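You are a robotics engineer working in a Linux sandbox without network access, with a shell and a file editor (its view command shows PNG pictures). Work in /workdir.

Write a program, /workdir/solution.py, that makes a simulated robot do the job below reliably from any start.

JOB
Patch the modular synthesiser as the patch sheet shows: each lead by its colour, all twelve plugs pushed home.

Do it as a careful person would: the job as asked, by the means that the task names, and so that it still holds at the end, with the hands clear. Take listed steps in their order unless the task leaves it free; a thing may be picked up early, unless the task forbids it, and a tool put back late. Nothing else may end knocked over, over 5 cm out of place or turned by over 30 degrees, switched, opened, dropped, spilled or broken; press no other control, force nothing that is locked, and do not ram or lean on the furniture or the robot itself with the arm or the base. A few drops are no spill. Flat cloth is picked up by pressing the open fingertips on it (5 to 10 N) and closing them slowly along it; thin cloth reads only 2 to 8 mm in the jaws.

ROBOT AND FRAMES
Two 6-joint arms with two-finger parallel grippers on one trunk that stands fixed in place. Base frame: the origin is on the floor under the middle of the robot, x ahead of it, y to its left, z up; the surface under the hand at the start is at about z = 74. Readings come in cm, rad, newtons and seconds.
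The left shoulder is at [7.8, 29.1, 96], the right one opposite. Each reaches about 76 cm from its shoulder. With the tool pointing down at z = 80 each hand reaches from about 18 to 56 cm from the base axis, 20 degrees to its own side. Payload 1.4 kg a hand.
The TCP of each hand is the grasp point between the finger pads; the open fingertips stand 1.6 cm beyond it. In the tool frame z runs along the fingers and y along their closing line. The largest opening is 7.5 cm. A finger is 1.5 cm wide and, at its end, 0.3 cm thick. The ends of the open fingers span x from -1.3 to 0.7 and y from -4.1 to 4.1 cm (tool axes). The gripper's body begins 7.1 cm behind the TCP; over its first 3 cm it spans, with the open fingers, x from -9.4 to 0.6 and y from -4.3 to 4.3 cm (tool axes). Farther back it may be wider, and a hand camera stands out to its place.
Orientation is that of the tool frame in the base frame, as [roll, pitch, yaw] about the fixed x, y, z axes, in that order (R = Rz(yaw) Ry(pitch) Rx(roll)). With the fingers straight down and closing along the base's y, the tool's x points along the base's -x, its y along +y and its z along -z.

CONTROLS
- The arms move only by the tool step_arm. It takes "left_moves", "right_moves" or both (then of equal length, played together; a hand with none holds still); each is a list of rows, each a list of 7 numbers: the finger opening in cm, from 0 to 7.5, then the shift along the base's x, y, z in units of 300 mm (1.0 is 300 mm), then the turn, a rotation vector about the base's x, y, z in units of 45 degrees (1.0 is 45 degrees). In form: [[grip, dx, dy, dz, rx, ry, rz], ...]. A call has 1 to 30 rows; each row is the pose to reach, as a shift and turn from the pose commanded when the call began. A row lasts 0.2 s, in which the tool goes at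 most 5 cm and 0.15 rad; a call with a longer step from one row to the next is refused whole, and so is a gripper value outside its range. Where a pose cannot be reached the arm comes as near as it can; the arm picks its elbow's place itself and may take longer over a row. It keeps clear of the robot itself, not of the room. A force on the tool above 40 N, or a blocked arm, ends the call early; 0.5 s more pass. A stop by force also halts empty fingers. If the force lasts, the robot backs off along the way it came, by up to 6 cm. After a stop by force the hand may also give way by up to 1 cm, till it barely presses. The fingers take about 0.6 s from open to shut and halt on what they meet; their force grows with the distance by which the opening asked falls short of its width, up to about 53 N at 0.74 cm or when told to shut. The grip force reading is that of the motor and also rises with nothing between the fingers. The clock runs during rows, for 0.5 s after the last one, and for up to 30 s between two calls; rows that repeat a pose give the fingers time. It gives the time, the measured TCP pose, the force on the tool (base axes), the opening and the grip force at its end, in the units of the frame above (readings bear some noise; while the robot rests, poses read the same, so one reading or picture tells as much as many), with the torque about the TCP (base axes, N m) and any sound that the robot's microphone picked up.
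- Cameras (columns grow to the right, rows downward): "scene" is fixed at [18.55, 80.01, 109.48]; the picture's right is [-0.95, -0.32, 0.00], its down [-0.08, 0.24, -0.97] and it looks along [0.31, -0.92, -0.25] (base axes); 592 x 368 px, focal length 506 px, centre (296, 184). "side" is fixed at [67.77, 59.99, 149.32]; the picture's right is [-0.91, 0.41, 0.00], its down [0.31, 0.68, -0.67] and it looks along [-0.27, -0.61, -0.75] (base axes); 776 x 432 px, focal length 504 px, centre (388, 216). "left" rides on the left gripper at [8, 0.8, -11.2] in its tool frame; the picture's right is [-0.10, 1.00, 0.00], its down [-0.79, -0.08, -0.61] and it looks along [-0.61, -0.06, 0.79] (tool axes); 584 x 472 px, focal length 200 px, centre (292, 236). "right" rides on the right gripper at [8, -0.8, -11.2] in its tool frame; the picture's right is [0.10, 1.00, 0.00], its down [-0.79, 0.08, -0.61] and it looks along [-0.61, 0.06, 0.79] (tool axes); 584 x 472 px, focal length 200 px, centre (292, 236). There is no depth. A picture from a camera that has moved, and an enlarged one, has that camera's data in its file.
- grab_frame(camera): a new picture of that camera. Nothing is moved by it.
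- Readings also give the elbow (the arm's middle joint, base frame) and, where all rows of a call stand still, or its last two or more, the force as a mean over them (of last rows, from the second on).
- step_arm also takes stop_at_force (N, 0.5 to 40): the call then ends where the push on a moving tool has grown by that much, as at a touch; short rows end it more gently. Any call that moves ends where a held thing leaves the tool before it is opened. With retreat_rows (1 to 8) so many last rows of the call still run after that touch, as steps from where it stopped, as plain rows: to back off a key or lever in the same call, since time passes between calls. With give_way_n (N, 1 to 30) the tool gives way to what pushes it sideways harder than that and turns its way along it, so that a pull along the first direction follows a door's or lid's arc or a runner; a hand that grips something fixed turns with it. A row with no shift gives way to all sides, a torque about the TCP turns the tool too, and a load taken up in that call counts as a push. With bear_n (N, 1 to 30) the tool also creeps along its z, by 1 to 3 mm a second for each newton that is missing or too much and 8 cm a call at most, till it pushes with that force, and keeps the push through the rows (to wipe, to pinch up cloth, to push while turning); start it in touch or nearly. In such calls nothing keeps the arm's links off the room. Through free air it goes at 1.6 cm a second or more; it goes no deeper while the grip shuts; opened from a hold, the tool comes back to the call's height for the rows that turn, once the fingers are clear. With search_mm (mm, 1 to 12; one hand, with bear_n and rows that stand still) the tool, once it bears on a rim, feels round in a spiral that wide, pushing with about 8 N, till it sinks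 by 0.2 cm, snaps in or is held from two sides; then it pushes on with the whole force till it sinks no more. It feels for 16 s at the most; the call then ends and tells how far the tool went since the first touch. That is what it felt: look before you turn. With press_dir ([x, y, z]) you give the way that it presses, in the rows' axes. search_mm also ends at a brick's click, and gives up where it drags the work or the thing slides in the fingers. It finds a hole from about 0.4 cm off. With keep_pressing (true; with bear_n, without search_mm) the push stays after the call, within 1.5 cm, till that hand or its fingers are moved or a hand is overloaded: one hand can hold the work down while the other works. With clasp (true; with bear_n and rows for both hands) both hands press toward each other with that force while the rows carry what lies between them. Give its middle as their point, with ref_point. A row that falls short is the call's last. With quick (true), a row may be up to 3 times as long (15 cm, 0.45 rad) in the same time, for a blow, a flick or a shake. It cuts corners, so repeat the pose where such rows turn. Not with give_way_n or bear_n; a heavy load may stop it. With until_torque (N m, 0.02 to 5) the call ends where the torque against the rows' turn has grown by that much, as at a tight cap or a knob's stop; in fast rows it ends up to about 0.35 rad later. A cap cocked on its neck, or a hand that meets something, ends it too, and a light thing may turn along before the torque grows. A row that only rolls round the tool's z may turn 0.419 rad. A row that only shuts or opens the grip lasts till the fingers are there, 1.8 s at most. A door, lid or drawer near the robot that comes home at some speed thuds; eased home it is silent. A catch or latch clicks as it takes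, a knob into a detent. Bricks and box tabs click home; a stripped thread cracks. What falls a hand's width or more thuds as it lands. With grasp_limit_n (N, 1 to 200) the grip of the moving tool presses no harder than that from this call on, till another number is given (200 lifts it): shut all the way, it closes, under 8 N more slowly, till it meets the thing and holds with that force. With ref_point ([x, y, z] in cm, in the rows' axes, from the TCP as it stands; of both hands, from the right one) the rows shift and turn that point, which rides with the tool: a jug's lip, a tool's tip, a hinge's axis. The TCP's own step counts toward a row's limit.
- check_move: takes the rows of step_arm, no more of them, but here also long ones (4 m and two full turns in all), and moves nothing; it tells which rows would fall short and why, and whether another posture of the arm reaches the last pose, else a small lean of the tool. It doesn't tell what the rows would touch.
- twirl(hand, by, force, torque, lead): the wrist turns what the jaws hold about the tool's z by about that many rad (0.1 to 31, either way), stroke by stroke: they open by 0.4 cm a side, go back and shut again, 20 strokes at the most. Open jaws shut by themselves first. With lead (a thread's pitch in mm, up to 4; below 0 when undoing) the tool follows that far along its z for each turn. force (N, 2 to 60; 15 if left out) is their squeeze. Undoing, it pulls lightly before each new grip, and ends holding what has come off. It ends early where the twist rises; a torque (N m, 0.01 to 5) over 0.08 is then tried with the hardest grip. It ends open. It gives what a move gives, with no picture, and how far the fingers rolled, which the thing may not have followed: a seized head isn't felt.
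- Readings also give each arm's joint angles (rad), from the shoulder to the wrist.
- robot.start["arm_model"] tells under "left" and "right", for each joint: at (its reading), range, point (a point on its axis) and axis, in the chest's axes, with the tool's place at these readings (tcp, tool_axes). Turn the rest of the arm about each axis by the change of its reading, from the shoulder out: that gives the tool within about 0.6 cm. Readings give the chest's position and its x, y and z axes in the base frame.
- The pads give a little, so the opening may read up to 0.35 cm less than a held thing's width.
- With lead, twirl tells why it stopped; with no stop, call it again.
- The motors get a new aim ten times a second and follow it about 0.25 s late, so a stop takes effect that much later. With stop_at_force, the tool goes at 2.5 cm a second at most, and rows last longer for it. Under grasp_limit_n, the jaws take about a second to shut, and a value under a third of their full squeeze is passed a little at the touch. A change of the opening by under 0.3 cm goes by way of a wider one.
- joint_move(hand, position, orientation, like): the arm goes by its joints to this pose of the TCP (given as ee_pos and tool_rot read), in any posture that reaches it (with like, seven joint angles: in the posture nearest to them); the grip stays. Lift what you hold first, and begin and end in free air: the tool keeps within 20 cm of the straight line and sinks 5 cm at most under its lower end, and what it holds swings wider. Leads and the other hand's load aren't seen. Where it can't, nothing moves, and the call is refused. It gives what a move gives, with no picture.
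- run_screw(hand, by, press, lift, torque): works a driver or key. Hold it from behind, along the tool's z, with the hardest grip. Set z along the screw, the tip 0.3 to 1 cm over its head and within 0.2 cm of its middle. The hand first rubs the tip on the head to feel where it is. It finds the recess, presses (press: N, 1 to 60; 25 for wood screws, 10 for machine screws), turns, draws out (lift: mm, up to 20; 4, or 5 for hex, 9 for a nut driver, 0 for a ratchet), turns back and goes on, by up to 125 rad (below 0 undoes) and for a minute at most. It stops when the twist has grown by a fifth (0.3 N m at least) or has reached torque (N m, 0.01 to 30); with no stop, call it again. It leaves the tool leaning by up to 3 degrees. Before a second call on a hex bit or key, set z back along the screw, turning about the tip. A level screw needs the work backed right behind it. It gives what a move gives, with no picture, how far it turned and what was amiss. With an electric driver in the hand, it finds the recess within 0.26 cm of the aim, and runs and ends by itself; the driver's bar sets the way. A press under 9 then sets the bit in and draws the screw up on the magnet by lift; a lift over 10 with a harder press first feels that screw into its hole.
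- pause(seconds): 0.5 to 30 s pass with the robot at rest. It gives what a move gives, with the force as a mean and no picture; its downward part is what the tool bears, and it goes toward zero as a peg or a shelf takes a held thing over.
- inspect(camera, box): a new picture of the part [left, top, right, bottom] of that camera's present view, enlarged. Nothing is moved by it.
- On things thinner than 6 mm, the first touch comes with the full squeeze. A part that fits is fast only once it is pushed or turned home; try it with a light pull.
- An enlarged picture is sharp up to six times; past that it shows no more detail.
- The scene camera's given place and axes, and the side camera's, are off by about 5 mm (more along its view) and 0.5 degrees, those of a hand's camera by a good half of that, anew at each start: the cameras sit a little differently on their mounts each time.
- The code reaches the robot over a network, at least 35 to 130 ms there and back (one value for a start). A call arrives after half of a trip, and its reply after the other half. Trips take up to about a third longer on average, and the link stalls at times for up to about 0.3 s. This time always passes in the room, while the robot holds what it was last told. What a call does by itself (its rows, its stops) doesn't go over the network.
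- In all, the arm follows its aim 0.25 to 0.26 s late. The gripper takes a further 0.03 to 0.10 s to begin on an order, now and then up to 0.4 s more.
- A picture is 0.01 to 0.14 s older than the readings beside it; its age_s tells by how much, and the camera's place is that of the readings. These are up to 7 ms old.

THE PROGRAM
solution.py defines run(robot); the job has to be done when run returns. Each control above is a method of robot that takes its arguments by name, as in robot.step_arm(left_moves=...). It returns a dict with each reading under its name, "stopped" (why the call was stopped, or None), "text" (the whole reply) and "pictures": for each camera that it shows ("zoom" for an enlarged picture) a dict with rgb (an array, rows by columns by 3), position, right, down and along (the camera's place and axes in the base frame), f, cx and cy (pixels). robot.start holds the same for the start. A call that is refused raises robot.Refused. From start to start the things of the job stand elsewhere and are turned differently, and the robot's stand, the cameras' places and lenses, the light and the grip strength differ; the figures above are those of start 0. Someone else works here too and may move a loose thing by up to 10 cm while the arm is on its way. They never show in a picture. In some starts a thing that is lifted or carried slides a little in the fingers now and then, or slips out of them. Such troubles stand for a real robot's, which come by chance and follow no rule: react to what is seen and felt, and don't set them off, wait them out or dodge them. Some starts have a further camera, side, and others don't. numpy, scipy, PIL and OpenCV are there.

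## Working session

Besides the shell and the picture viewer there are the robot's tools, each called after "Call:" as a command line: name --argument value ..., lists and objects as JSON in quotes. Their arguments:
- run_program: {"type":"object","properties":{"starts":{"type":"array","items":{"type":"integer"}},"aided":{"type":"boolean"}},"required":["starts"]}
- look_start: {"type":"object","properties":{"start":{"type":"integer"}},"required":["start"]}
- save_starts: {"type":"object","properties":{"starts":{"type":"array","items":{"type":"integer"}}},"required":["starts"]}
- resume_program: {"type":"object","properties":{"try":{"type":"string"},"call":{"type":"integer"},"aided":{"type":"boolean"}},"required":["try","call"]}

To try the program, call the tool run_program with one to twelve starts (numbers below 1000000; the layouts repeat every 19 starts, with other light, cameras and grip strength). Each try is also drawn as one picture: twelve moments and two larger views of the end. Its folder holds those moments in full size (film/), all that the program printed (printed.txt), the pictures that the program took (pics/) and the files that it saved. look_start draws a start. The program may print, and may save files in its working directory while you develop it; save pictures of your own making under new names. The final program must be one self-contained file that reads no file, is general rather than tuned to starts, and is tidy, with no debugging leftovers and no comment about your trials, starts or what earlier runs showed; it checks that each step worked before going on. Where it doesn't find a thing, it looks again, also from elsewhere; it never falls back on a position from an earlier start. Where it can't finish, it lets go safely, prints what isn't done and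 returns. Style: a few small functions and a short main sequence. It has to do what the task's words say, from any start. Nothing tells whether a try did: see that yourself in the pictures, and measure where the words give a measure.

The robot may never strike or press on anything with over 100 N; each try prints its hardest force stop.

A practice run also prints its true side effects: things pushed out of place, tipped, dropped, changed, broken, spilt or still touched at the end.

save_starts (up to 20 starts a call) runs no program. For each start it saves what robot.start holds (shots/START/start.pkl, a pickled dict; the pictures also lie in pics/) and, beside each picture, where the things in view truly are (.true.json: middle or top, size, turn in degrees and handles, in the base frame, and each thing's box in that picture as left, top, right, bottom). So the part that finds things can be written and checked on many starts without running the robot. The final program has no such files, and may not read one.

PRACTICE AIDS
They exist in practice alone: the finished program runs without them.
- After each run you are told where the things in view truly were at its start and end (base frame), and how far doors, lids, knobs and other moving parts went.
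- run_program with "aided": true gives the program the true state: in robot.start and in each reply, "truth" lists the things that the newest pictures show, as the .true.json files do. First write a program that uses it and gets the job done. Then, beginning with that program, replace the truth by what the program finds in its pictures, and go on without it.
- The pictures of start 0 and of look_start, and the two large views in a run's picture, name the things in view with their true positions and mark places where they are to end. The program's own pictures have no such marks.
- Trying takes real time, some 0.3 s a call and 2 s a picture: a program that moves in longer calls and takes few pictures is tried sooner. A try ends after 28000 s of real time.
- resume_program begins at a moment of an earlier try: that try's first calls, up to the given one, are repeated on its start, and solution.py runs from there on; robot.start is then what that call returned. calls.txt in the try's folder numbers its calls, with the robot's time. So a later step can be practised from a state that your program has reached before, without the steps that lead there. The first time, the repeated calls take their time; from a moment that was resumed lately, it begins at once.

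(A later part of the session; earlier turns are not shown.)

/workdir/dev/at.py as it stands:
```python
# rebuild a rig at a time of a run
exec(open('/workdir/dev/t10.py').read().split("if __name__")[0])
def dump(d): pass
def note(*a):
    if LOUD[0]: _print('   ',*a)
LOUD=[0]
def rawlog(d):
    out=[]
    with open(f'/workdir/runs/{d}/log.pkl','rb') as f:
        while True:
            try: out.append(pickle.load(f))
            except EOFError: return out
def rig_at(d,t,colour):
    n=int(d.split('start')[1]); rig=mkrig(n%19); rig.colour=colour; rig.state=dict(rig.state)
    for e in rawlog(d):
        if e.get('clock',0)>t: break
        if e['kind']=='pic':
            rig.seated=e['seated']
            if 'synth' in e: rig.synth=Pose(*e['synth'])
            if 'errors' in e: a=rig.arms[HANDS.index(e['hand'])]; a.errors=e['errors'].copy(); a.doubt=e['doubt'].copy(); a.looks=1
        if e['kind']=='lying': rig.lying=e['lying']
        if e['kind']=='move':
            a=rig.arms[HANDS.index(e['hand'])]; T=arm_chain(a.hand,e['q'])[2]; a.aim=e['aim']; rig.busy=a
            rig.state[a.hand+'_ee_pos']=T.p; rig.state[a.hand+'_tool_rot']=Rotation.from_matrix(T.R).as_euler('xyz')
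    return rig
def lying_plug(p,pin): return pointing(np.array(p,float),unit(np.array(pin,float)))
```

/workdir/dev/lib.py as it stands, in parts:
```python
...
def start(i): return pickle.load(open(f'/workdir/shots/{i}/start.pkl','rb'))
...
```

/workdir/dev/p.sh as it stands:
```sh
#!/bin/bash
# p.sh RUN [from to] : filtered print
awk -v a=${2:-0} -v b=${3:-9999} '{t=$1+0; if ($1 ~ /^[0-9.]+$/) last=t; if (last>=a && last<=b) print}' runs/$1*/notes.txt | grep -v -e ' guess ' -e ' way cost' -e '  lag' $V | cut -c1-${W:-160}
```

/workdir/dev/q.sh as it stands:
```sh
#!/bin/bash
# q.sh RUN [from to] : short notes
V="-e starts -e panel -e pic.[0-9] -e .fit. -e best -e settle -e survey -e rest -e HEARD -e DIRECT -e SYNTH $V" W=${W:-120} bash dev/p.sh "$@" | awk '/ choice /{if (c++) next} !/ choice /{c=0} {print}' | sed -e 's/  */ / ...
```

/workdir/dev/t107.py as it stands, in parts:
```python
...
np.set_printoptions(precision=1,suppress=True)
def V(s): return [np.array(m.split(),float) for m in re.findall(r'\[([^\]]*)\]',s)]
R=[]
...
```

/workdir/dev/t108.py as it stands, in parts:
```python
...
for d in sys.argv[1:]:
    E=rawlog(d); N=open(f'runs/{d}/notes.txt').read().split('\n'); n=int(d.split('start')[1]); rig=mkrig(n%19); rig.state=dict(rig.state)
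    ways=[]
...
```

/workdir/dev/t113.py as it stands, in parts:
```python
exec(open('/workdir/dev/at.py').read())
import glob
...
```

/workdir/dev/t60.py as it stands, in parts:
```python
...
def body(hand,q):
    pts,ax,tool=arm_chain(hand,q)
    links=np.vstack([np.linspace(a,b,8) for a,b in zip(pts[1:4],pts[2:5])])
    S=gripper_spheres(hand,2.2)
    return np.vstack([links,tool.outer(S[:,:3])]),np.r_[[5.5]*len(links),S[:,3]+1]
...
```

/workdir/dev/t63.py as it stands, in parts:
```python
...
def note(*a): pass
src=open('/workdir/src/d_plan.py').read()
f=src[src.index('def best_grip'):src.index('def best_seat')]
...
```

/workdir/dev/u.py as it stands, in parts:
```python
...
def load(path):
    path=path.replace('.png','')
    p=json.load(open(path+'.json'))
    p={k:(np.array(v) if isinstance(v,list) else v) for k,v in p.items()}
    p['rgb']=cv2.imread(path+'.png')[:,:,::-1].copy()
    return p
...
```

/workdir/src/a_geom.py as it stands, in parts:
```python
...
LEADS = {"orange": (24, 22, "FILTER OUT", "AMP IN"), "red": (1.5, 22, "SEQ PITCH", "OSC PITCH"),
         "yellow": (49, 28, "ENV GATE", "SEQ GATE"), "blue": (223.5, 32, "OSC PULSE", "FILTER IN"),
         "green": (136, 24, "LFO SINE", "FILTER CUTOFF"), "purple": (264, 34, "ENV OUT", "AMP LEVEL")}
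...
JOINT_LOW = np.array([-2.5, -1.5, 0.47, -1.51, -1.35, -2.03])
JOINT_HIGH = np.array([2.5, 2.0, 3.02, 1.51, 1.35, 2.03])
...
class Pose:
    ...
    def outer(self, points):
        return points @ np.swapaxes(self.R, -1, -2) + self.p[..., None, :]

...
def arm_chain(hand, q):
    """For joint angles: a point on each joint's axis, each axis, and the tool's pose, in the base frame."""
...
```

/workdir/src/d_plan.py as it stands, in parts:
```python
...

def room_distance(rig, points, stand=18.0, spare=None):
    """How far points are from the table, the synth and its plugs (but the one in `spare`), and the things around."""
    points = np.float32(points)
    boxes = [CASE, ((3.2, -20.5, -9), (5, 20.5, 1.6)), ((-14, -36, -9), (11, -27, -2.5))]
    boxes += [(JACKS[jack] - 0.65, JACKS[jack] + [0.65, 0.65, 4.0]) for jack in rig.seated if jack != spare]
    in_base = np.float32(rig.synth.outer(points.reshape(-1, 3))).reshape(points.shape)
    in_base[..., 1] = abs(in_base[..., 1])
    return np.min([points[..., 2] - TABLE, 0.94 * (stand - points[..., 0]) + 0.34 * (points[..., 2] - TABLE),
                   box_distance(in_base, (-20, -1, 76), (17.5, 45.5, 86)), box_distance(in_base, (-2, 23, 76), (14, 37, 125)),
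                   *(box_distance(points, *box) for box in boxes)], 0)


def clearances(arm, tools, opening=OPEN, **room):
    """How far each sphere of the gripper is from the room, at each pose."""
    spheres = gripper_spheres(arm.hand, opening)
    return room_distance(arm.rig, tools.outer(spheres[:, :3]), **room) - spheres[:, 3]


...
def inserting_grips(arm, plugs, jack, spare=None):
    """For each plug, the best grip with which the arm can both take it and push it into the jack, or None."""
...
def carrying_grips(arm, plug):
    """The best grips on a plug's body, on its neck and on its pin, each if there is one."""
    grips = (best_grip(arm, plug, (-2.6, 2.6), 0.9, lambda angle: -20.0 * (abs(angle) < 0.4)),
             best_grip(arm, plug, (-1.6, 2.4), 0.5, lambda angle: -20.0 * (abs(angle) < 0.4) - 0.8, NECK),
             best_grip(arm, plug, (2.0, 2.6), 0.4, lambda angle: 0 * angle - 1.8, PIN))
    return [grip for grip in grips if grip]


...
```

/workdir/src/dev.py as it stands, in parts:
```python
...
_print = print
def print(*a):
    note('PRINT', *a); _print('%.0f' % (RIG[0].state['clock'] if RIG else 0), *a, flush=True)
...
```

```bash
cd /workdir; cat > dev/t114.py <<'EOF'
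exec(open('/workdir/dev/at.py').read())
import glob,re
src=open('/workdir/src/d_plan.py').read(); body=src[src.index('def room_distance'):src.index('def clearances')]
def setm(m): exec(body.replace('(17.5, 45.5, 86))','(17.5, 45.5, 86)) - %f'%m).replace('(14, 37, 125))','(14, 37, 125)) - %f'%m),globals())
for d in ['025_start230','025_start235','025_start241','023_start192','023_start197','023_start203']:
    for l in open(f'runs/{d}/notes.txt'):
        if l[7:].startswith('close '):
            t=float(l[:6]); c=l[7:].split()[1]; p,pin=[np.array(m.split(),float) for m in re.findall(r'\[([^\]]*)\]',l)[:2]]
            if 'R0' not in globals() or R0[0]!=d: R0=(d,rig_at(d,30,c).synth)
            if R0[1].outer(p[None])[0][0]>33: continue
            rig=rig_at(d,t,c); a=rig.arms[0]; P=lying_plug(p,pin); out=[]
            for m in (0,1.5,2.5):
                setm(m); free=[j for j in LEADS[c][2:] if j not in rig.seated]
                G=[g for j in free for g in inserting_grips(a,[P],j) if g]; H=carrying_grips(a,P)
                out.append('%5s/%5s'%tuple('%.1f'%max(g.merit for g in X_) if X_ else '-' for X_ in (G,H)))
            _print(d,'%.0f'%t,c,len(free),R0[1].outer(p[None])[0].round(),*out)
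EOF
python3 dev/t114.py
```

```text
025_start230 253 red 2 [25. 30. 75.]   6.3/  4.7   6.3/  4.8   6.3/  4.7
025_start230 359 yellow 2 [21. 39. 75.]   6.3/  4.8   6.3/  4.9   5.9/  4.4
025_start230 468 blue 1 [30. 42. 75.]     -/  4.5     -/  4.2     -/  3.9
025_start230 474 blue 1 [30. 42. 75.]     -/  4.2     -/  4.0     -/  3.9
025_start230 498 blue 1 [30. 40. 75.]   2.6/  4.9   2.6/  4.9   2.6/  4.8
025_start230 502 blue 1 [30. 40. 75.]   4.1/  4.8   4.1/  4.8   4.1/  4.8
025_start230 547 green 2 [28. 46. 75.]     -/  4.7     -/  4.8     -/  4.3
025_start230 553 green 2 [28. 47. 75.]     -/  4.5     -/  4.6     -/  4.2
025_start230 560 green 2 [28. 46. 75.]     -/  4.7     -/  4.6     -/  4.5
025_start230 598 green 2 [30. 43. 75.]   4.9/  4.7   4.9/  4.8   4.9/  4.7
025_start230 689 purple 2 [24. 45. 75.]   6.4/  4.8   6.4/  4.8   6.4/  4.8
025_start235 112 orange 2 [30. 40. 75.]   4.8/  3.9   4.8/  3.9   4.9/  3.7
025_start235 187 red 2 [21. 36. 75.]   6.2/  4.8   6.3/  4.8   6.2/  4.7
025_start235 227 red 1 [31. 48. 76.]   3.4/  3.5   2.5/  3.2   2.1/  3.1
025_start235 263 red 1 [30. 48. 76.]   3.8/  3.9   2.8/  3.6   2.4/  3.5
025_start235 294 red 1 [31. 48. 76.]   3.7/  3.5   3.0/  3.5   2.7/  3.4
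025_start235 316 red 1 [31. 48. 76.]   3.7/  3.8   2.9/  3.4   2.4/  3.3
025_start235 339 red 1 [31. 48. 76.]   3.1/  3.4   1.9/  3.0   1.4/  2.7
025_start235 375 red 1 [31. 48. 76.]   3.6/  3.8   3.3/  3.5   3.0/  3.4
025_start235 382 red 1 [31. 48. 76.]   3.6/  2.8   3.0/  2.3   2.6/  2.3
025_start235 426 yellow 2 [20. 41. 75.]   6.4/  4.9   6.4/  4.8   3.7/  3.5
025_start235 476 yellow 1 [29. 39. 75.]   6.1/  4.9   6.1/  4.9   6.1/  4.8
025_start235 479 yellow 1 [29. 39. 75.]   6.1/  4.9   6.2/  4.9   6.1/  4.9
025_start235 518 blue 2 [23. 43. 75.]   6.3/  4.8   6.3/  4.8   6.3/  4.7
025_start235 664 green 1 [32. 40. 75.]   5.9/  4.9   5.9/  4.9   5.9/  4.9
025_start235 669 green 1 [32. 40. 75.]   5.9/  4.9   5.9/  4.9   5.9/  4.9
025_start235 697 green 1 [30. 41. 75.]   0.7/  4.0   0.7/  4.0   0.7/  4.0
025_start235 719 green 1 [29. 29. 75.]   6.2/  4.7   6.2/  4.5   6.2/  4.9
025_start235 759 purple 2 [26. 47. 75.]   4.4/  4.4   4.4/  4.7   4.4/  4.7
025_start241 116 orange 2 [33. 25. 75.]   5.0/  3.9   5.1/  4.1   5.1/  4.0
025_start241 263 red 2 [20. 35. 75.]   6.3/  4.5   5.0/  3.6     -/ -0.1
025_start241 348 yellow 2 [22. 36. 75.]   6.3/  4.6   6.3/  4.8   6.3/  4.7
025_start241 418 blue 2 [24. 39. 75.]   6.2/  4.8   6.2/  4.8   6.2/  4.8
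023_start192 114 orange 2 [27. 46. 75.]   4.7/  4.6   4.8/  4.8   4.8/  4.7
023_start192 255 red 2 [24. 29. 75.]   6.3/  4.8   6.3/  4.8   6.3/  4.8
023_start192 329 yellow 2 [21. 39. 75.]   6.4/  4.9   6.4/  4.8   5.0/  3.9
023_start192 437 blue 2 [22. 42. 75.]   6.3/  4.9   6.3/  4.8   6.3/  4.9
023_start192 565 green 2 [31. 36. 75.]   4.4/  4.6   4.4/  4.2   4.4/  4.6
023_start192 694 purple 2 [31. 17. 75.]   6.4/  4.8   6.3/  4.8   6.3/  4.8
023_start192 729 purple 1 [24. 43. 75.]  -0.3/  4.7     -/  4.4     -/  3.7
023_start197 114 orange 2 [28. 39. 75.]   5.3/  3.9   5.4/  3.9   5.4/  3.9
023_start197 187 red 2 [21. 34. 75.]   6.3/  4.8   6.2/  4.8   5.1/  4.0
023_start197 240 red 1 [32. 42. 76.]   5.7/  4.7   5.7/  4.6   5.4/  4.3
023_start197 278 yellow 2 [20. 39. 75.]   6.4/  4.8   5.4/  4.0     -/  0.9
023_start197 317 yellow 1 [29. 37. 75.]   5.8/  4.2   5.8/  4.7   5.8/  4.5
023_start197 320 yellow 1 [29. 37. 75.]   6.1/  4.7   6.1/  4.8   6.1/  4.7
023_start197 358 blue 2 [22. 41. 75.]   6.3/  4.8   6.3/  4.9   6.3/  4.9
023_start197 446 green 2 [23. 49. 75.]     -/  4.6     -/  4.6     -/  4.3
023_start197 485 green 2 [22. 49. 75.]   5.1/  4.6   5.1/  4.6   4.3/  4.4
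023_start197 488 green 2 [22. 49. 75.]   6.5/  4.9   6.4/  4.9   5.9/  4.1
023_start197 491 green 2 [22. 49. 75.]   6.4/  4.9   6.4/  4.8   6.0/  4.5
023_start197 608 green 1 [32. 37. 75.]   5.2/  3.9   5.2/  3.9   5.2/  3.8
023_start197 645 purple 2 [25. 44. 75.]   4.8/  4.3   4.8/  4.8   4.9/  4.8
023_start203 118 orange 2 [33. 25. 75.]   5.7/  3.9   5.7/  4.1   5.7/  4.3
023_start203 202 red 2 [20. 35. 75.]   6.3/  4.7   6.0/  4.5     -/  2.2
023_start203 280 yellow 2 [23. 37. 75.]   6.4/  4.8   6.4/  4.9   6.4/  4.9
023_start203 350 blue 2 [25. 39. 75.]   6.3/  4.8   6.3/  4.8   6.3/  4.8
023_start203 675 purple 2 [27. 42. 75.]   4.9/  4.4   4.9/  4.4   4.9/  4.4
```

```bash
cd /workdir; f(){ echo "== $1"; awk -v a=$2 -v b=$3 '$1>=a && $1<=b' runs/025_start$1/notes.txt | grep -v -e " fit " -e starts -e guess -e "pic " -e " short " -e panel -e best -e " way " | cut -c1-150; }; f 228 480.6 496; f 229 126 150;  f 229 574 585; f 230 305 314; f 232 556 567
```

```text
== 228
 480.6   lag [-1.   1.5  1.1 -2.9  1.8  1.1] [0.4, 0.6, 1.0]
 480.6 from side red [ 0.01 12.18  3.51] [-0.02  0.   -1.  ] | err [ 0.44 -0.61  0.01] tilt 1/1
 480.6 held phi 76 [-0.58  0.04 -0.23]
 480.6 lean 2 gap 0.58 (0.03)
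 481.8 settle 0 [-0.07  0.24  0.07] [ 0.15 -0.11  0.57]
 482.7 settle 1 [-0.12 -0.08 -0.13] [ 0.01  0.26 -0.45]
 487.5   lag [ 1.   0.   1.2  8.5 -0.5  1.3] [1.5, -0.7, 0.3]
 489.3   lag [-0.3  4.   3.9 31.   0.3  0.5] [-1.0, 0.2, 9.2]
 489.3   CYCLE 0 [0.08 0.05 0.64] [-0.12 -0.05  0.02]
 491.6 STOP stopped in row 6 (left hand): the arm was blocked (hand on something outside); the commanded pose is now the measured one
 491.6 HEARD snap
 491.6   pushed [-0.08 -0.12  0.05] [-0.4, 1.2, 7.3] 1
 495.3 STOP stopped in row 3 (left hand): the force on the tool passed its limit at 40 N (the readings are from after the stop); the commanded pose is
== 229
 126.3 lying {'orange': 569, 'red': 289, 'yellow': 762, 'blue': 686, 'green': 611, 'purple': 815}
 126.3 found orange [-14.42   6.03  -4.4 ] [-0.2   0.76 -0.62]
 126.3 found orange [-14.63 -19.68  -4.38] [ 0.05 -1.    0.  ]
 126.3   choice 6.6 l phi54 tilt2 skew0 e0.61 aside-0.05 gap2.56 fault0.00 m6.2 tr0.00 FILTER OUT [-14.42   6.03  -4.4 ]
 126.3   choice 5.5 r phi48 tilt5 skew0 e0.75 aside-0.07 gap2.32 fault0.00 m6.3 tr0.00 FILTER OUT [-14.42   6.03  -4.4 ]
 126.3   choice 4.5 l phi57 tilt5 skew0 e0.64 aside-0.08 gap2.41 fault0.00 m6.1 tr0.00 AMP IN [-14.42   6.03  -4.4 ]
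 126.3 closeview 1.0
 132.0 close orange [-14.52   6.36  -4.4 ] [-0.28  0.95 -0.12]
 132.0   choice 6.6 l phi67 tilt10 skew0 e0.54 aside-0.13 gap1.41 fault0.00 m5.4 tr0.09 FILTER OUT [-14.52   6.36  -4.4 ]
 132.0   choice 5.5 r phi53 tilt9 skew0 e0.53 aside-0.14 gap0.72 fault0.00 m5.5 tr0.08 FILTER OUT [-14.52   6.36  -4.4 ]
 132.0   choice 5.1 l phi67 tilt9 skew0 e0.55 aside-0.14 gap1.40 fault0.00 m5.4 tr0.09 AMP IN [-14.52   6.36  -4.4 ]
 132.0 closeview 1.0
 134.7   lag [-1.   1.8 -2.4  2.5  0.7 -1.5] [-1.3, 2.8, -0.1]
 134.7 close orange [-14.54   6.36  -4.34] [-0.29  0.96 -0.  ]
 136.8   lag [-1.4  1.9 -1.3  7.6  1.5 -1.9] [-0.3, -1.2, -0.5]
 136.8   rest [-1.75 11.51 -4.11 38.31  4.88 -4.86]
 137.6   lag [-1.4  2.  -1.6  7.8  1.5 -2. ] [0.4, -0.1, -1.1]
 137.6 settle 0 [0.04 0.02 0.38] [3.51 1.91 0.16]
 139.3 STOP stopped in row 6 (left hand): the force on the tool passed its limit at 40 N (the readings are from after the stop); the commanded pose is
 139.3 settle P [-1.87  1.64 -0.32] [ 6.59  6.46 -0.32]
 140.4   lag [ 0.9  2.9 -9.5  4.6 -0.2 -1. ] [2.4, -1.7, 0.0]
 140.4 width 0.94 [-1.44  1.3  -0.35]
 141.5   lag [-0.4  0.6 -5.1 -3.2 -0.  -1.1] [1.2, -2.5, -0.6]
 141.5   rest [  3.46  22.75 -53.37 -11.32   1.12   1.12]
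 142.3   lag [-0.3  0.5 -6.4 -2.6  0.1 -1.3] [2.5, -2.5, -0.8]
 146.4   lag [ 1.5  2.7 -3.3 -1.   2.6 -2.3] [0.5, -0.8, 0.1]
 146.4   rest [  2.52  21.14 -36.45   2.46  12.92  -6.46]
 147.2   lag [ 1.5  2.4 -2.5 -2.2  2.3 -1.9] [0.0, -1.3, 0.5]
 147.2 in hand orange [ -0.44 -12.24   4.64] [-0.13  0.   -0.99]
 148.8 from side orange [  0.14 -11.96   3.64] [ 0.  0. -1.]
 148.8 held phi 74 [ 0.01  0.08 -1.57]
 148.8 PRINT Trouble: the orange plug isn't seen to sit well in the jaws
 148.8 place [-15.    9.   -4.4] [-0.07  1.    0.  ] 2.5
== 229
 575.9   lag [-1.   1.9 -2.9  2.8  1.  -1.5] [-1.7, 1.6, 0.1]
 575.9   rest [ -1.4    7.69 -16.3    9.98   1.22  -4.67]
 576.7   lag [-1.   1.9 -2.8  2.8  1.  -1.5] [-1.9, 2.4, -0.3]
 576.7 close yellow [-13.78  -2.52  -4.03] [-0.55 -0.73 -0.41] | err [-0.96  0.46 -0.03] tilt 65/69
 578.7 settle 0 [-0.21  0.04  0.06] [0.36 0.19 0.01]
 579.9 settle 0 [0.19 0.01 0.18] [-0.26 -0.18 -0.3 ]
 581.2   lag [ 0.2 -1.4  2.1 -3.   0.6  0.6] [-1.5, 1.8, -0.6]
 581.2   rest [ -3.31  -0.85  29.3  -10.92  -1.79  -1.64]
 582.0   lag [ 0.2 -1.3  1.8 -2.5  0.6  0.6] [-1.4, 0.3, -0.6]
 582.0 settle 1 [-0.61  0.41 -0.7 ] [ 0.75  0.8  -0.09]
 582.9 STOP stopped in row 1 (left hand): the force on the tool passed its limit at 40 N (the readings are from after the stop); the commanded pose is
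 582.9 width 0.0 [-0.66  0.86 -1.51]
== 230
 307.0 settle 0 [0.05 0.17 0.05] [-0.17 -0.15  0.2 ]
 308.1 settle 0 [ 0.    0.05 -0.01] [-0.18 -0.05  0.09]
 309.1 width 1.05 [-0.02  0.06 -0.03]
 310.6 HEARD snap
 310.6   lag [-0.   9.1 11.7 72.9 -2.7  0.5] [2.2, 0.9, 8.9]
 310.6   pushed [-0.36  0.04 -0.03] [2.2, 0.9, 8.9] 1
 311.8 STOP stopped in row 3 (left hand): the force on the tool passed its limit at 49 N (the readings are from after the stop); the commanded pose is
== 232
 558.3 close blue [-13.07  15.06  -4.27] [-0.73  0.69 -0.  ] | err [ 0.22 -0.3  -0.07] tilt 90/78
 560.2 settle 0 [-0.07 -0.31 -0.2 ] [-0.57  0.11 -0.09]
 561.2   rest [  0.02   1.17   3.33 -12.56   5.87   6.85]
 562.0 settle 1 [0.07 0.18 0.02] [ 0.59 -0.03 -0.3 ]
 564.2   lag [-0.5  4.2  0.4 -0.3 -3.4 -0.1] [-3.7, -1.6, 8.4]
 564.2 settle P [-0.24 -0.23 -1.29] [-0.68  0.48  0.05]
 565.1   lag [-1.6  4.4  2.1 -6.2 -4.5 -1.4] [-4.4, -2.6, 11.1]
 565.1 width 0.01 [ 0.25 -0.34 -1.76]
 566.0 STOP stopped in row 1 (right hand): the force on the tool passed its limit at 40 N (the readings are from after the stop); the commanded pose i
```

```bash
cd /workdir; cat > dev/mv2.py <<'EOF'
exec(open('/workdir/dev/at.py').read())
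np.set_printoptions(precision=2,suppress=True,linewidth=200)
d,a,b=sys.argv[1],float(sys.argv[2]),float(sys.argv[3])
for e in rawlog(d):
    if e['kind']=='move' and a<=e['clock']<=b:
        A=arm_chain(e['hand'],e['aim'])[2]; Q=arm_chain(e['hand'],e['q'])[2]
        _print('%.1f'%e['clock'],e['hand'][0],e['n'],'aim',e['aim'],'lag',(1e3*(e['aim']-e['q'])).round().astype(int),'at',Q.p,'miss',A.p-Q.p,np.array(e['F']),e['text'][:40])
EOF
python3 dev/mv2.py 025_start229 132 141; python3 dev/mv2.py 025_start229 576 585; grep -n "range" -A0 runs/003_start0/printed.txt | cut -c1-300 | head; python3 - <<'EOF'
import pickle,glob
s=pickle.load(open(sorted(glob.glob('/workdir/shots/*/start.pkl'))[0],'rb'))
for j in s['arm_model']['left']['joints'] if 'joints' in s['arm_model']['left'] else s['arm_model']['left']: print(j)
EOF
```

```text
132.0 l 15 aim [-0.77  0.81  1.37  0.84  0.02  0.42] lag [  4   5   2  -5 -10  -7] at [38.7   1.12 81.13] miss [-0.02  0.01 -0.27] [0.2 1.1 0.4] 
134.7 l 5 aim [-0.87  1.24  0.64  1.43  0.24  0.27] lag [ -5  24 -21  15   5 -10] at [38.42 -0.46 80.86] miss [-0.24  0.03 -0.51] [-1.3  2.8 -0.1] 
136.8 l 4 aim [-0.88  1.43  0.46  1.52  0.27  0.26] lag [ -7  26 -11  45  12 -13] at [38.67 -0.33 76.87] miss [-0.88  0.81 -0.43] [-0.3 -1.2 -0.5] 
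137.6 l 1 aim [-0.88  1.43  0.46  1.52  0.27  0.26] lag [ -7  27 -14  47  12 -13] at [38.67 -0.32 76.86] miss [-0.88  0.8  -0.42] [ 0.4 -0.1 -1.1] 
139.3 l 8 aim [-0.86  1.5   0.29  1.48  0.29  0.26] lag [0 0 0 0 0 0] at [40.82 -1.45 76.19] miss [0. 0. 0.] [-0.8  0.   0.8] clock: 139.3
left_ee_pos: [40.82, -1.45,
140.4 l 1 aim [-0.86  1.5   0.29  1.48  0.29  0.26] lag [  4  39 -86  27  -1  -7] at [40.38 -1.18 76.18] miss [ 0.44 -0.27  0.01] [ 2.4 -1.7  0. ] 
576.7 l 1 aim [-0.71  1.01  1.04  1.03 -0.11 -1.7 ] lag [ -5  26 -25  17   8  -9] at [40.54 -7.78 81.35] miss [-0.1  -0.08 -0.67] [-1.9  2.4 -0.3] 
578.7 l 4 aim [-0.75  1.06  1.05  0.97 -0.01 -1.74] lag [ -8  19 -14   3   8  -9] at [40.77 -7.95 78.04] miss [-0.18 -0.22 -0.63] [ 0.3 -0.4  0.3] 
579.9 l 3 aim [-0.74  1.09  1.09  0.93 -0.01 -1.74] lag [-1 17  8 -7  6  2] at [40.44 -7.86 76.41] miss [-0.31  0.31 -1.03] [ 0.9 -1.5 -0.9] 
581.2 l 3 aim [-0.73  1.05  1.07  0.93 -0.01 -1.73] lag [  1 -20  19 -18   5   4] at [41.25 -8.12 77.29] miss [ 0.21 -0.03  0.49] [-1.5  1.8 -0.6] 
582.0 l 1 aim [-0.73  1.05  1.07  0.93 -0.01 -1.73] lag [  1 -17  16 -15   4   4] at [41.26 -8.13 77.32] miss [ 0.2  -0.02  0.46] [-1.4  0.3 -0.6] 
582.9 l 1 aim [-0.74  1.05  1.05  0.95 -0.02 -1.73] lag [0 0 0 0 0 0] at [41.36 -8.53 78.15] miss [0. 0. 0.] [0. 0. 1.] clock: 582.9
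left_ee_pos: [41.36, -8.53,
584.0 l 1 aim [-0.74  1.05  1.05  0.95 -0.02 -1.73] lag [-1 -1  2 -2  0  1] at [41.4  -8.49 78.14] miss [-0.04 -0.04  0.01] [0.6 0.8 1. ] 
1:[{'name': 'red patch lead', 'centre': [33.1, 4.4, 74.3], 'corners': [[33.1, -6.6, 74.6], [33.1, -6.6, 74.6], [33.0, 15.4, 74.6], [33.0, 15.4, 74.6]], 'top_z': 74.6}, {'name': 'red plug', 'centre': [33.0, 17.6, 74.6], 'size': [1.2, 1.2, 4.8], 'yaw': 1.0, 'tilt': 90, 'foot_top_z': [73.9, 75.3]}, {'n
at
range
point
axis
slides
tcp
tool_axes
```

```bash
cd /workdir; cat > dev/t115.py <<'EOF'
exec(open('/workdir/dev/at.py').read())
import glob,re
R=[]
for d in sorted(glob.glob('runs/02[35-9]_start*')):
    try: E=[e for e in rawlog(d[5:]) if e['kind']=='move']; N=open(d+'/notes.txt').read().split('\n')
    except: continue
    ch=None;prev=''
    for i,l in enumerate(N):
        b=l[7:]
        if b.startswith('  choice') and not prev.startswith('  choice'): ch=b
        if b.startswith('AGAIN'): ch=None
        if b.startswith('close '): cl=b
        if b.startswith('width') and ch:
            t=float(l[:6]); e=min(E,key=lambda e:abs(e['clock']-t)); q=e['q']; m=np.minimum(q-JOINT_LOW,JOINT_HIGH-q)
            rest=[]
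            for x in N[i+1:]:
                if x[7:].startswith('====='): break
                rest.append(x[7:])
            tr=next((x for x in rest if x.startswith('PRINT') and 'Trouble' in x or x.startswith('PRINT') and ':' in x),'')
            kind='ok' if not tr else 'miss' if "didn't close" in tr else 'left' if any('held thing left' in x for x in rest) else 'sit' if 'sit well' in tr or 'turned' in tr else 'enter' if 'enter' in tr else 'other'
            g=lambda k:float(re.search(k+r'(-?[\d.]+)',ch).group(1))
            p,pin=[np.array(m_.split(),float) for m_ in re.findall(r'\[([^\]]*)\]',cl)[:2]]
            R.append(dict(d=d[5:],t=t,kind=kind,part='N' if 'NECK' in ch else 'P' if 'PIN' in ch else 'B',ins='None' not in ch,margin=m.min(),joint=m.argmin(),phi=g('phi'),tilt=abs(g('tilt')),skew=abs(g('skew')),e=g(' e'),gap=g('gap'),tr=g(' tr'),fault=g('fault'),aside=abs(g('aside')),z=p[2],dip=-pin[2],x=p[0],w=float(b.split()[1]),second=' 1' in [x for x in N[:i] if '=====' in x][-1][-3:]))
        prev=b
pickle.dump(R,open('dev/takes.pkl','wb'))
def tab(key,edges,sel=lambda r:True):
    v=np.array([r[key] for r in R if sel(r)],float); f=np.array([r['kind']!='ok' for r in R if sel(r)])
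    _print('%-7s'%key,'  '.join('%s..: %d/%d'%(a,f[(v>=a)&(v<b)].sum(),((v>=a)&(v<b)).sum()) for a,b in zip(edges,edges[1:])))
from collections import Counter
_print(Counter((r['part'],r['ins'],r['kind']) for r in R))
for name,sel in (('insert',lambda r:r['ins']),('carry',lambda r:not r['ins'])):
    _print(name)
    tab('margin',[-1,0.02,0.05,0.1,0.2,9],sel); tab('tilt',[0,5,10,15,20,25,99],sel); tab('skew',[0,10,20,35,99],sel); tab('e',[0,.35,.5,.57,.65,.72,1],sel); tab('gap',[-1,.3,.6,1,9],sel); tab('tr',[0,.05,.2,.5,9],sel); tab('dip',[-1,.05,.25,.5,.7,1.1],sel); tab('z',[-9,-4.3,-4,-3.5,-2,9],sel); tab('x',[-30,-15,-11,-8,0,30],sel); tab('second',[0,1,2],sel); tab('phi',[-180,0,45,55,62,66,70,180],sel)
EOF
python3 dev/t115.py
```

```text
Counter({('B', True, 'ok'): 285, ('B', False, 'ok'): 97, ('B', True, 'miss'): 21, ('N', False, 'ok'): 13, ('B', True, 'sit'): 8, ('B', True, 'other'): 7, ('P', False, 'miss'): 5, ('N', False, 'miss'): 5, ('B', True, 'left'): 3, ('B', False, 'other'): 3, ('B', False, 'miss'): 2, ('P', False, 'ok'): 1, ('N', False, 'left'): 1, ('B', True, 'enter'): 1})
insert
margin  -1..: 3/11  0.02..: 1/3  0.05..: 1/5  0.1..: 7/21  0.2..: 28/285
tilt    0..: 21/208  5..: 8/40  10..: 4/49  15..: 2/16  20..: 1/6  25..: 4/6
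skew    0..: 37/307  10..: 3/8  20..: 0/10  35..: 0/0
e       0..: 0/0  0.35..: 5/47  0.5..: 2/14  0.57..: 11/158  0.65..: 5/23  0.72..: 17/83
gap     -1..: 1/2  0.3..: 2/18  0.6..: 25/259  1..: 12/46
tr      0..: 33/289  0.05..: 3/16  0.2..: 3/17  0.5..: 1/3
dip     -1..: 12/177  0.05..: 5/20  0.25..: 8/64  0.5..: 5/37  0.7..: 10/27
z       -9..: 17/172  -4.3..: 9/70  -4..: 4/47  -3.5..: 7/29  -2..: 3/7
x       -30..: 9/113  -15..: 19/141  -11..: 2/51  -8..: 10/18  0..: 0/2
second  0..: 4/148  1..: 36/177
phi     -180..: 0/0  0..: 4/4  45..: 4/28  55..: 8/111  62..: 5/65  66..: 19/117  70..: 0/0
carry
margin  -1..: 3/6  0.02..: 0/2  0.05..: 2/7  0.1..: 3/18  0.2..: 8/94
tilt    0..: 4/83  5..: 2/19  10..: 6/13  15..: 4/9  20..: 0/2  25..: 0/1
skew    0..: 8/77  10..: 3/15  20..: 5/22  35..: 0/13
e       0..: 1/5  0.35..: 6/24  0.5..: 2/12  0.57..: 4/74  0.65..: 0/6  0.72..: 3/6
gap     -1..: 7/7  0.3..: 2/8  0.6..: 2/46  1..: 5/66
tr      0..: 14/118  0.05..: 1/4  0.2..: 1/5  0.5..: 0/0
dip     -1..: 10/107  0.05..: 0/4  0.25..: 4/14  0.5..: 0/0  0.7..: 2/2
z       -9..: 9/103  -4.3..: 4/17  -4..: 1/4  -3.5..: 2/2  -2..: 0/1
x       -30..: 0/11  -15..: 5/32  -11..: 0/22  -8..: 2/5  0..: 9/57
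second  0..: 9/74  1..: 7/53
phi     -180..: 1/39  0..: 0/0  45..: 0/0  55..: 0/0  62..: 0/0  66..: 0/1  70..: 15/87
```

```bash
cd /workdir; export V="-e short -e guess -e place -e lying -e closeview -e way -e lag -e CYCLE -e pushed -e STOP -e lean -e hand -e side"; bash dev/q.sh 025_start245 400 830 | cut -c1-135; grep "took" runs/025_start245/notes.txt | awk '$1>400 && $1<830' | awk '{printf "%s:%s ", $1, $3}'
```

```text
 403.1 found yellow [-11.75 -3.06 -3.56] [-0.43 -0.72 -0.55] | err [0.47 0.02 0.04] tilt 56/57
 412.9 close yellow [-11.76 -3.07 -3.47] [-0.37 -0.67 -0.64] | err [0.46 0.01 0.13] tilt 50/57
 423.4 width 1.04 [-0.03 -0.12 0.37]
 432.3 held phi 68 [-0.29 0.03 -1.02]
 432.3 PRINT Trouble: the yellow plug isn't seen to sit well in the jaws
 448.7 ===== plug_in yellow 1
 454.3 found yellow [-18.75 3.14 -4.32] [-1. -0.01 -0.] | err [0.42 -0.13 -0.12] tilt 90/72
 467.6 close yellow [-20.28 2.86 -4.3] [-0.97 -0.25 -0.] | err [0.37 0.02 -0.1] tilt 90/73
 471.5 close yellow [-21.51 2.95 -4.38] [-0.88 -0.48 -0.] | err [0.34 0.03 0.02] tilt 90/90
 478.0 width 0.0 [-0.2 -0.05 -0.19]
 480.8 PRINT Trouble: the jaws didn't close on the plug alone
 486.4 ===== plug_in yellow 1
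 492.7 found yellow [-24.61 7.64 -4.4] [-0.53 -0.18 -0.83] | err [0.54 -0. 3.5] tilt 34/34
 509.8 close yellow [-24.8 7.64 -4.4] [-0.51 -0.2 -0.83] | err [0.35 -0.01 3.5] tilt 34/34
 516.2 width 0.01 [-0.04 -0.07 -0.09]
 518.8 PRINT Trouble: the jaws didn't close on the plug alone
 526.0 ===== plug_in yellow 1
 531.1 found yellow [-24.81 7.67 -4.4] [-0.52 -0.22 -0.82] | err [0.34 0.02 3.5] tilt 34/34
 540.8 close yellow [-24.7 7.77 -4.4] [-0.53 -0.22 -0.82] | err [0.45 0.12 3.5] tilt 35/34
 546.5 width 0.0 [0.28 0.39 0.51]
 549.2 PRINT Trouble: the jaws didn't close on the plug alone
 555.7 ===== plug_in yellow 1
 561.7 found yellow [-24.85 7.85 -4.4] [-0.53 -0.24 -0.81] | err [0.31 0.21 3.5] tilt 36/34
 568.6 close yellow [-24.74 7.67 -4.4] [-0.54 -0.2 -0.82] | err [0.42 0.02 3.5] tilt 35/34
 573.9 width 0.01 [-0.15 -0. -0.01]
 576.5 PRINT Trouble: the jaws didn't close on the plug alone
 582.3 ===== plug_in yellow 1
 587.8 found yellow [-24.78 7.89 -4.4] [-0.54 -0.24 -0.8] | err [0.38 0.24 3.5] tilt 37/34
 595.0 close yellow [-24.87 7.64 -4.4] [-0.53 -0.21 -0.82] | err [0.28 -0.01 3.5] tilt 34/34
 600.8 width 0.0 [0.14 0.03 0.22]
 603.4 PRINT Trouble: the jaws didn't close on the plug alone
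 609.9 ===== AFRESH yellow 1
 621.8 width 1.06 [-0.07 -0.17 0.06]
 623.2 pulled 6 [0.21 0.22 0.25] 1.06 [-2.3, 1.3, -4.4]
 625.0 pulled 10 [0.03 0.21 0.01] 1.06 [-0.1, -1.1, -1.7]
 627.3 pulled 14 [0.04 0.18 0.17] 1.06 [-1.1, -0.7, 0.1]
 629.4 pulled 18 [6. -3.42 11.75] 1.06 [0.3, -1.2, 0.8]
 655.4 ===== plug_in yellow 0
 659.1 found yellow [-15.29 21.98 -4.37] [-0.85 0.52 -0.] | err [0.27 -0.07 0.03] tilt 90/90
 659.1 found yellow [-11.78 -7.72 -4.4] [0.35 -0.94 -0.] | err [0.35 -0.14 0.] tilt 90/89
 677.6 close yellow [-11.73 -7.73 -4.37] [0.35 -0.94 0.] | err [0.4 -0.15 0.03] tilt 90/89
 683.4 width 1.09 [-0.19 0.05 -0.04]
 694.0 held phi 61 [-0.06 -0.02 -0.16]
 710.0 SEATED ENV GATE yellow [0. 5.25 1.] [0. 0. -1.] | err [0.4 -0.12 0.] tilt 0/1
 710.0 ===== plug_in yellow 1
 718.5 found yellow [-11.95 16.11 -4.38] [0.97 -0.23 -0.] | err [0.38 -0.01 -0.18] tilt 90/73
 727.0 PRINT Trouble: the yellow plug isn't where it was seen
 736.3 ===== plug_in yellow 1
 745.2 found yellow [-11.81 16.71 -4.32] [0.85 -0.52 -0.] | err [0.23 0.09 -0.22] tilt 90/71
 761.4 UNLOCATED
 765.3 close yellow [-11.92 16.79 -4.14] [0.94 -0.35 -0.] | err [0.13 0.16 -0.04] tilt 90/71
 768.0 close yellow [-12.42 16.79 -3.41] [-0.49 0.2 -0.85] | err [-0.38 0.16 0.69] tilt 32/71
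 776.5 close yellow [-12.51 15.03 -4.2] [0.9 0.33 -0.3] | err [0.5 -0.08 -0.] tilt 73/72
 776.5 PRINT Trouble: the yellow plug isn't where it was seen
 784.1 ===== plug_in yellow 1
 789.2 found yellow [-12.64 15.22 -4.33] [0.86 0.35 -0.36] | err [0.37 0.12 -0.13] tilt 69/72
 807.3 close yellow [-12.71 15. -4.24] [0.95 0.3 -0.] | err [0.3 -0.11 0.06] tilt 90/82
 815.2 close yellow [-12.7 14.87 -4.16] [0.9 0.41 -0.16] | err [0.31 -0.14 0.14] tilt 81/86
 820.2 width 1.04 [-0.04 -0.02 0.02]
423.4:95 478.0:108 516.2:115 546.5:122 573.9:129 600.8:136 621.8:140 683.4:149 820.2:181 
```

```bash
cd /workdir; for f in runs/02[345]_start*/notes.txt; do grep -B22 "sit well\|has turned" $f | grep -e "in hand" -e "from side" -e "held phi" -e width -e "  fit" -e "^--" | cut -c1-140 | sed -e 's/  */ /g' -e "s|^|${f:5:12} |"; done | grep -v "^024" | head -90
```

```text
023_start205  184.8 width 1.09 [0.63 0.24 0.86]
023_start205  188.9 fit orange 5.4 10.2 [ -0.04 -12. 7.33] [-0.08 0.05 -1. ]
023_start205  188.9 in hand orange [ -0.04 -12. 7.33] [-0.08 0.05 -1. ]
023_start205  190.9 fit orange 0.0 12.0 [ 0.39 -12.36 3.63] [ 0.04 0.01 -1. ]
023_start205  190.9 from side orange [ 0.02 -12.36 3.6 ] [ 0. 0. -1.]
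023_start205  190.9 held phi 73 [-0.21 -0.21 1.09]
023_start205 --
023_start205  548.6 width 1.09 [0.3 0.38 0.94]
023_start205  554.8 fit green 6.0 9.9 [-3.84 -3.37 6.97] [ 0. 0. -1.]
023_start205  554.8 in hand green [-3.84 -3.37 6.97] [ 0. 0. -1.] | err [-0.55 -0.49 0.07] tilt 0/1
023_start205  556.7 fit green 2.8 3.8 [-3.87 -3.7 3.55] [-0.05 -0.01 -1. ]
023_start205  556.7 from side green [-3.51 -3.66 3.62] [-0. 0.01 -1. ] | err [-0.58 -0.44 0.02] tilt 0/1
023_start205  556.7 held phi 66 [-0.64 -0.11 0.71]
025_start229  140.4 width 0.94 [-1.44 1.3 -0.35]
025_start229  147.2 fit orange 5.9 16.2 [ -0.44 -12.24 4.64] [-0.13 0. -0.99]
025_start229  147.2 fit orange 4.7 17.0 [ -0.31 -12.28 4.67] [-0.32 0.07 -0.94]
025_start229  147.2 in hand orange [ -0.44 -12.24 4.64] [-0.13 0. -0.99]
025_start229  148.8 fit orange 0.0 13.3 [ 0.16 -11.95 3.69] [-0.06 0.02 -1. ]
025_start229  148.8 from side orange [ 0.14 -11.96 3.64] [ 0. 0. -1.]
025_start229  148.8 held phi 74 [ 0.01 0.08 -1.57]
025_start229 --
025_start229  353.3 width 1.03 [ 0.06 0.1 -0.04]
025_start229  360.3 fit orange 4.5 16.4 [ -0.53 -12.37 5.53] [-0.2 -0. -0.98]
025_start229  360.3 fit orange 4.8 16.5 [ -0.41 -12.36 5.54] [-0.3 -0.01 -0.95]
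025_start229  360.3 in hand orange [ -0.41 -12.36 5.54] [-0.3 -0.01 -0.95]
025_start229  363.4 fit orange 0.0 8.8 [ -0.14 -12.06 3.42] [-0. -0. -1.]
025_start229  363.4 from side orange [ -0.02 -12.06 3.43] [-0.01 -0. -1. ]
025_start229  363.4 held phi 85 [ 0.11 -0.04 -0.96]
025_start232  184.9 width 1.07 [0.44 0.05 0.79]
025_start232  189.9 fit orange 3.0 10.2 [ -0.21 -12.02 7.61] [ 0.1 0.02 -0.99]
025_start232  189.9 fit orange 3.2 9.9 [ -0.49 -12.04 7.6 ] [-0.05 0. -1. ]
025_start232  189.9 in hand orange [ -0.21 -12.02 7.61] [ 0.1 0.02 -0.99]
025_start232  191.6 fit orange 0.0 8.0 [ -0.25 -12.08 3.3 ] [-0.07 -0. -1. ]
025_start232  191.6 from side orange [ -0.06 -12.06 3.34] [-0. 0. -1.]
025_start232  191.6 held phi 63 [-0.2 -0.1 0.86]
025_start232 --
025_start232  743.0 width 1.08 [0.56 0.69 1.18]
025_start232  747.4 fit green 1.0 2.0 [-3.39 -3.12 6.46] [-0.03 -0.01 -1. ]
025_start232  747.4 fit green 0.0 0.0 [-3.37 -3.34 6.31] [-0.22 -0.01 -0.98]
025_start232  747.4 NOT SEEN in hand green [-3.39 -3.12 6.46] [-0.03 -0.01 -1. ] | err [ 0.41 -0.09 -1.14] tilt 2/4
025_start232  749.2 fit green 0.0 3.7 [-3.59 -3.42 3.49] [ 0.07 -0. -1. ]
025_start232  749.2 from side green [-3.47 -3.45 3.59] [ 0. -0. -1.] | err [ 0.43 -0.32 -1.31] tilt 0/4
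025_start232  749.2 held phi 68 [-0.16 0. -0.15]
025_start245  430.0 fit yellow 5.8 17.7 [-0.41 5.15 4.59] [-0.28 -0. -0.96]
025_start245  430.0 fit yellow 5.9 19.0 [-0.42 5.15 4.61] [-0.32 0. -0.95]
025_start245  430.0 in hand yellow [-0.42 5.15 4.61] [-0.32 0. -0.95] | err [ 0.58 -0.01 -0.09] tilt 19/23
025_start245  432.3 fit yellow 1.0 12.7 [0.13 5.28 2.92] [-0.1 0.01 -1. ]
025_start245  432.3 from side yellow [-0.03 5.28 2.9 ] [-0.01 0. -1. ] | err [ 0.27 -0.2 -0. ] tilt 0/5
025_start245  432.3 held phi 68 [-0.29 0.03 -1.02]
025_start245 --
025_start245 1222.8 width 1.01 [-0.36 -0.45 -0.06]
025_start245 1228.7 fit green 5.6 15.6 [ -3.46 -10.43 5.38] [ 0.07 0.04 -1. ]
025_start245 1228.7 fit green 2.6 12.5 [ -3.49 -10.43 5.44] [-0.1 0.03 -0.99]
025_start245 1228.7 in hand green [ -3.46 -10.43 5.38] [ 0.07 0.04 -1. ] | err [ 0.51 -0.02 0.08] tilt 4/7
025_start245 1230.8 fit green 0.1 12.3 [ -3.4 -10.53 3.52] [-0.15 -0. -0.99]
025_start245 1230.8 from side green [ -3.39 -10.49 3.51] [ 0. 0. -1.] | err [0.48 0.12 0.01] tilt 0/10
025_start245 1230.8 held phi 63 [-0.47 -0.05 -1.11]
```

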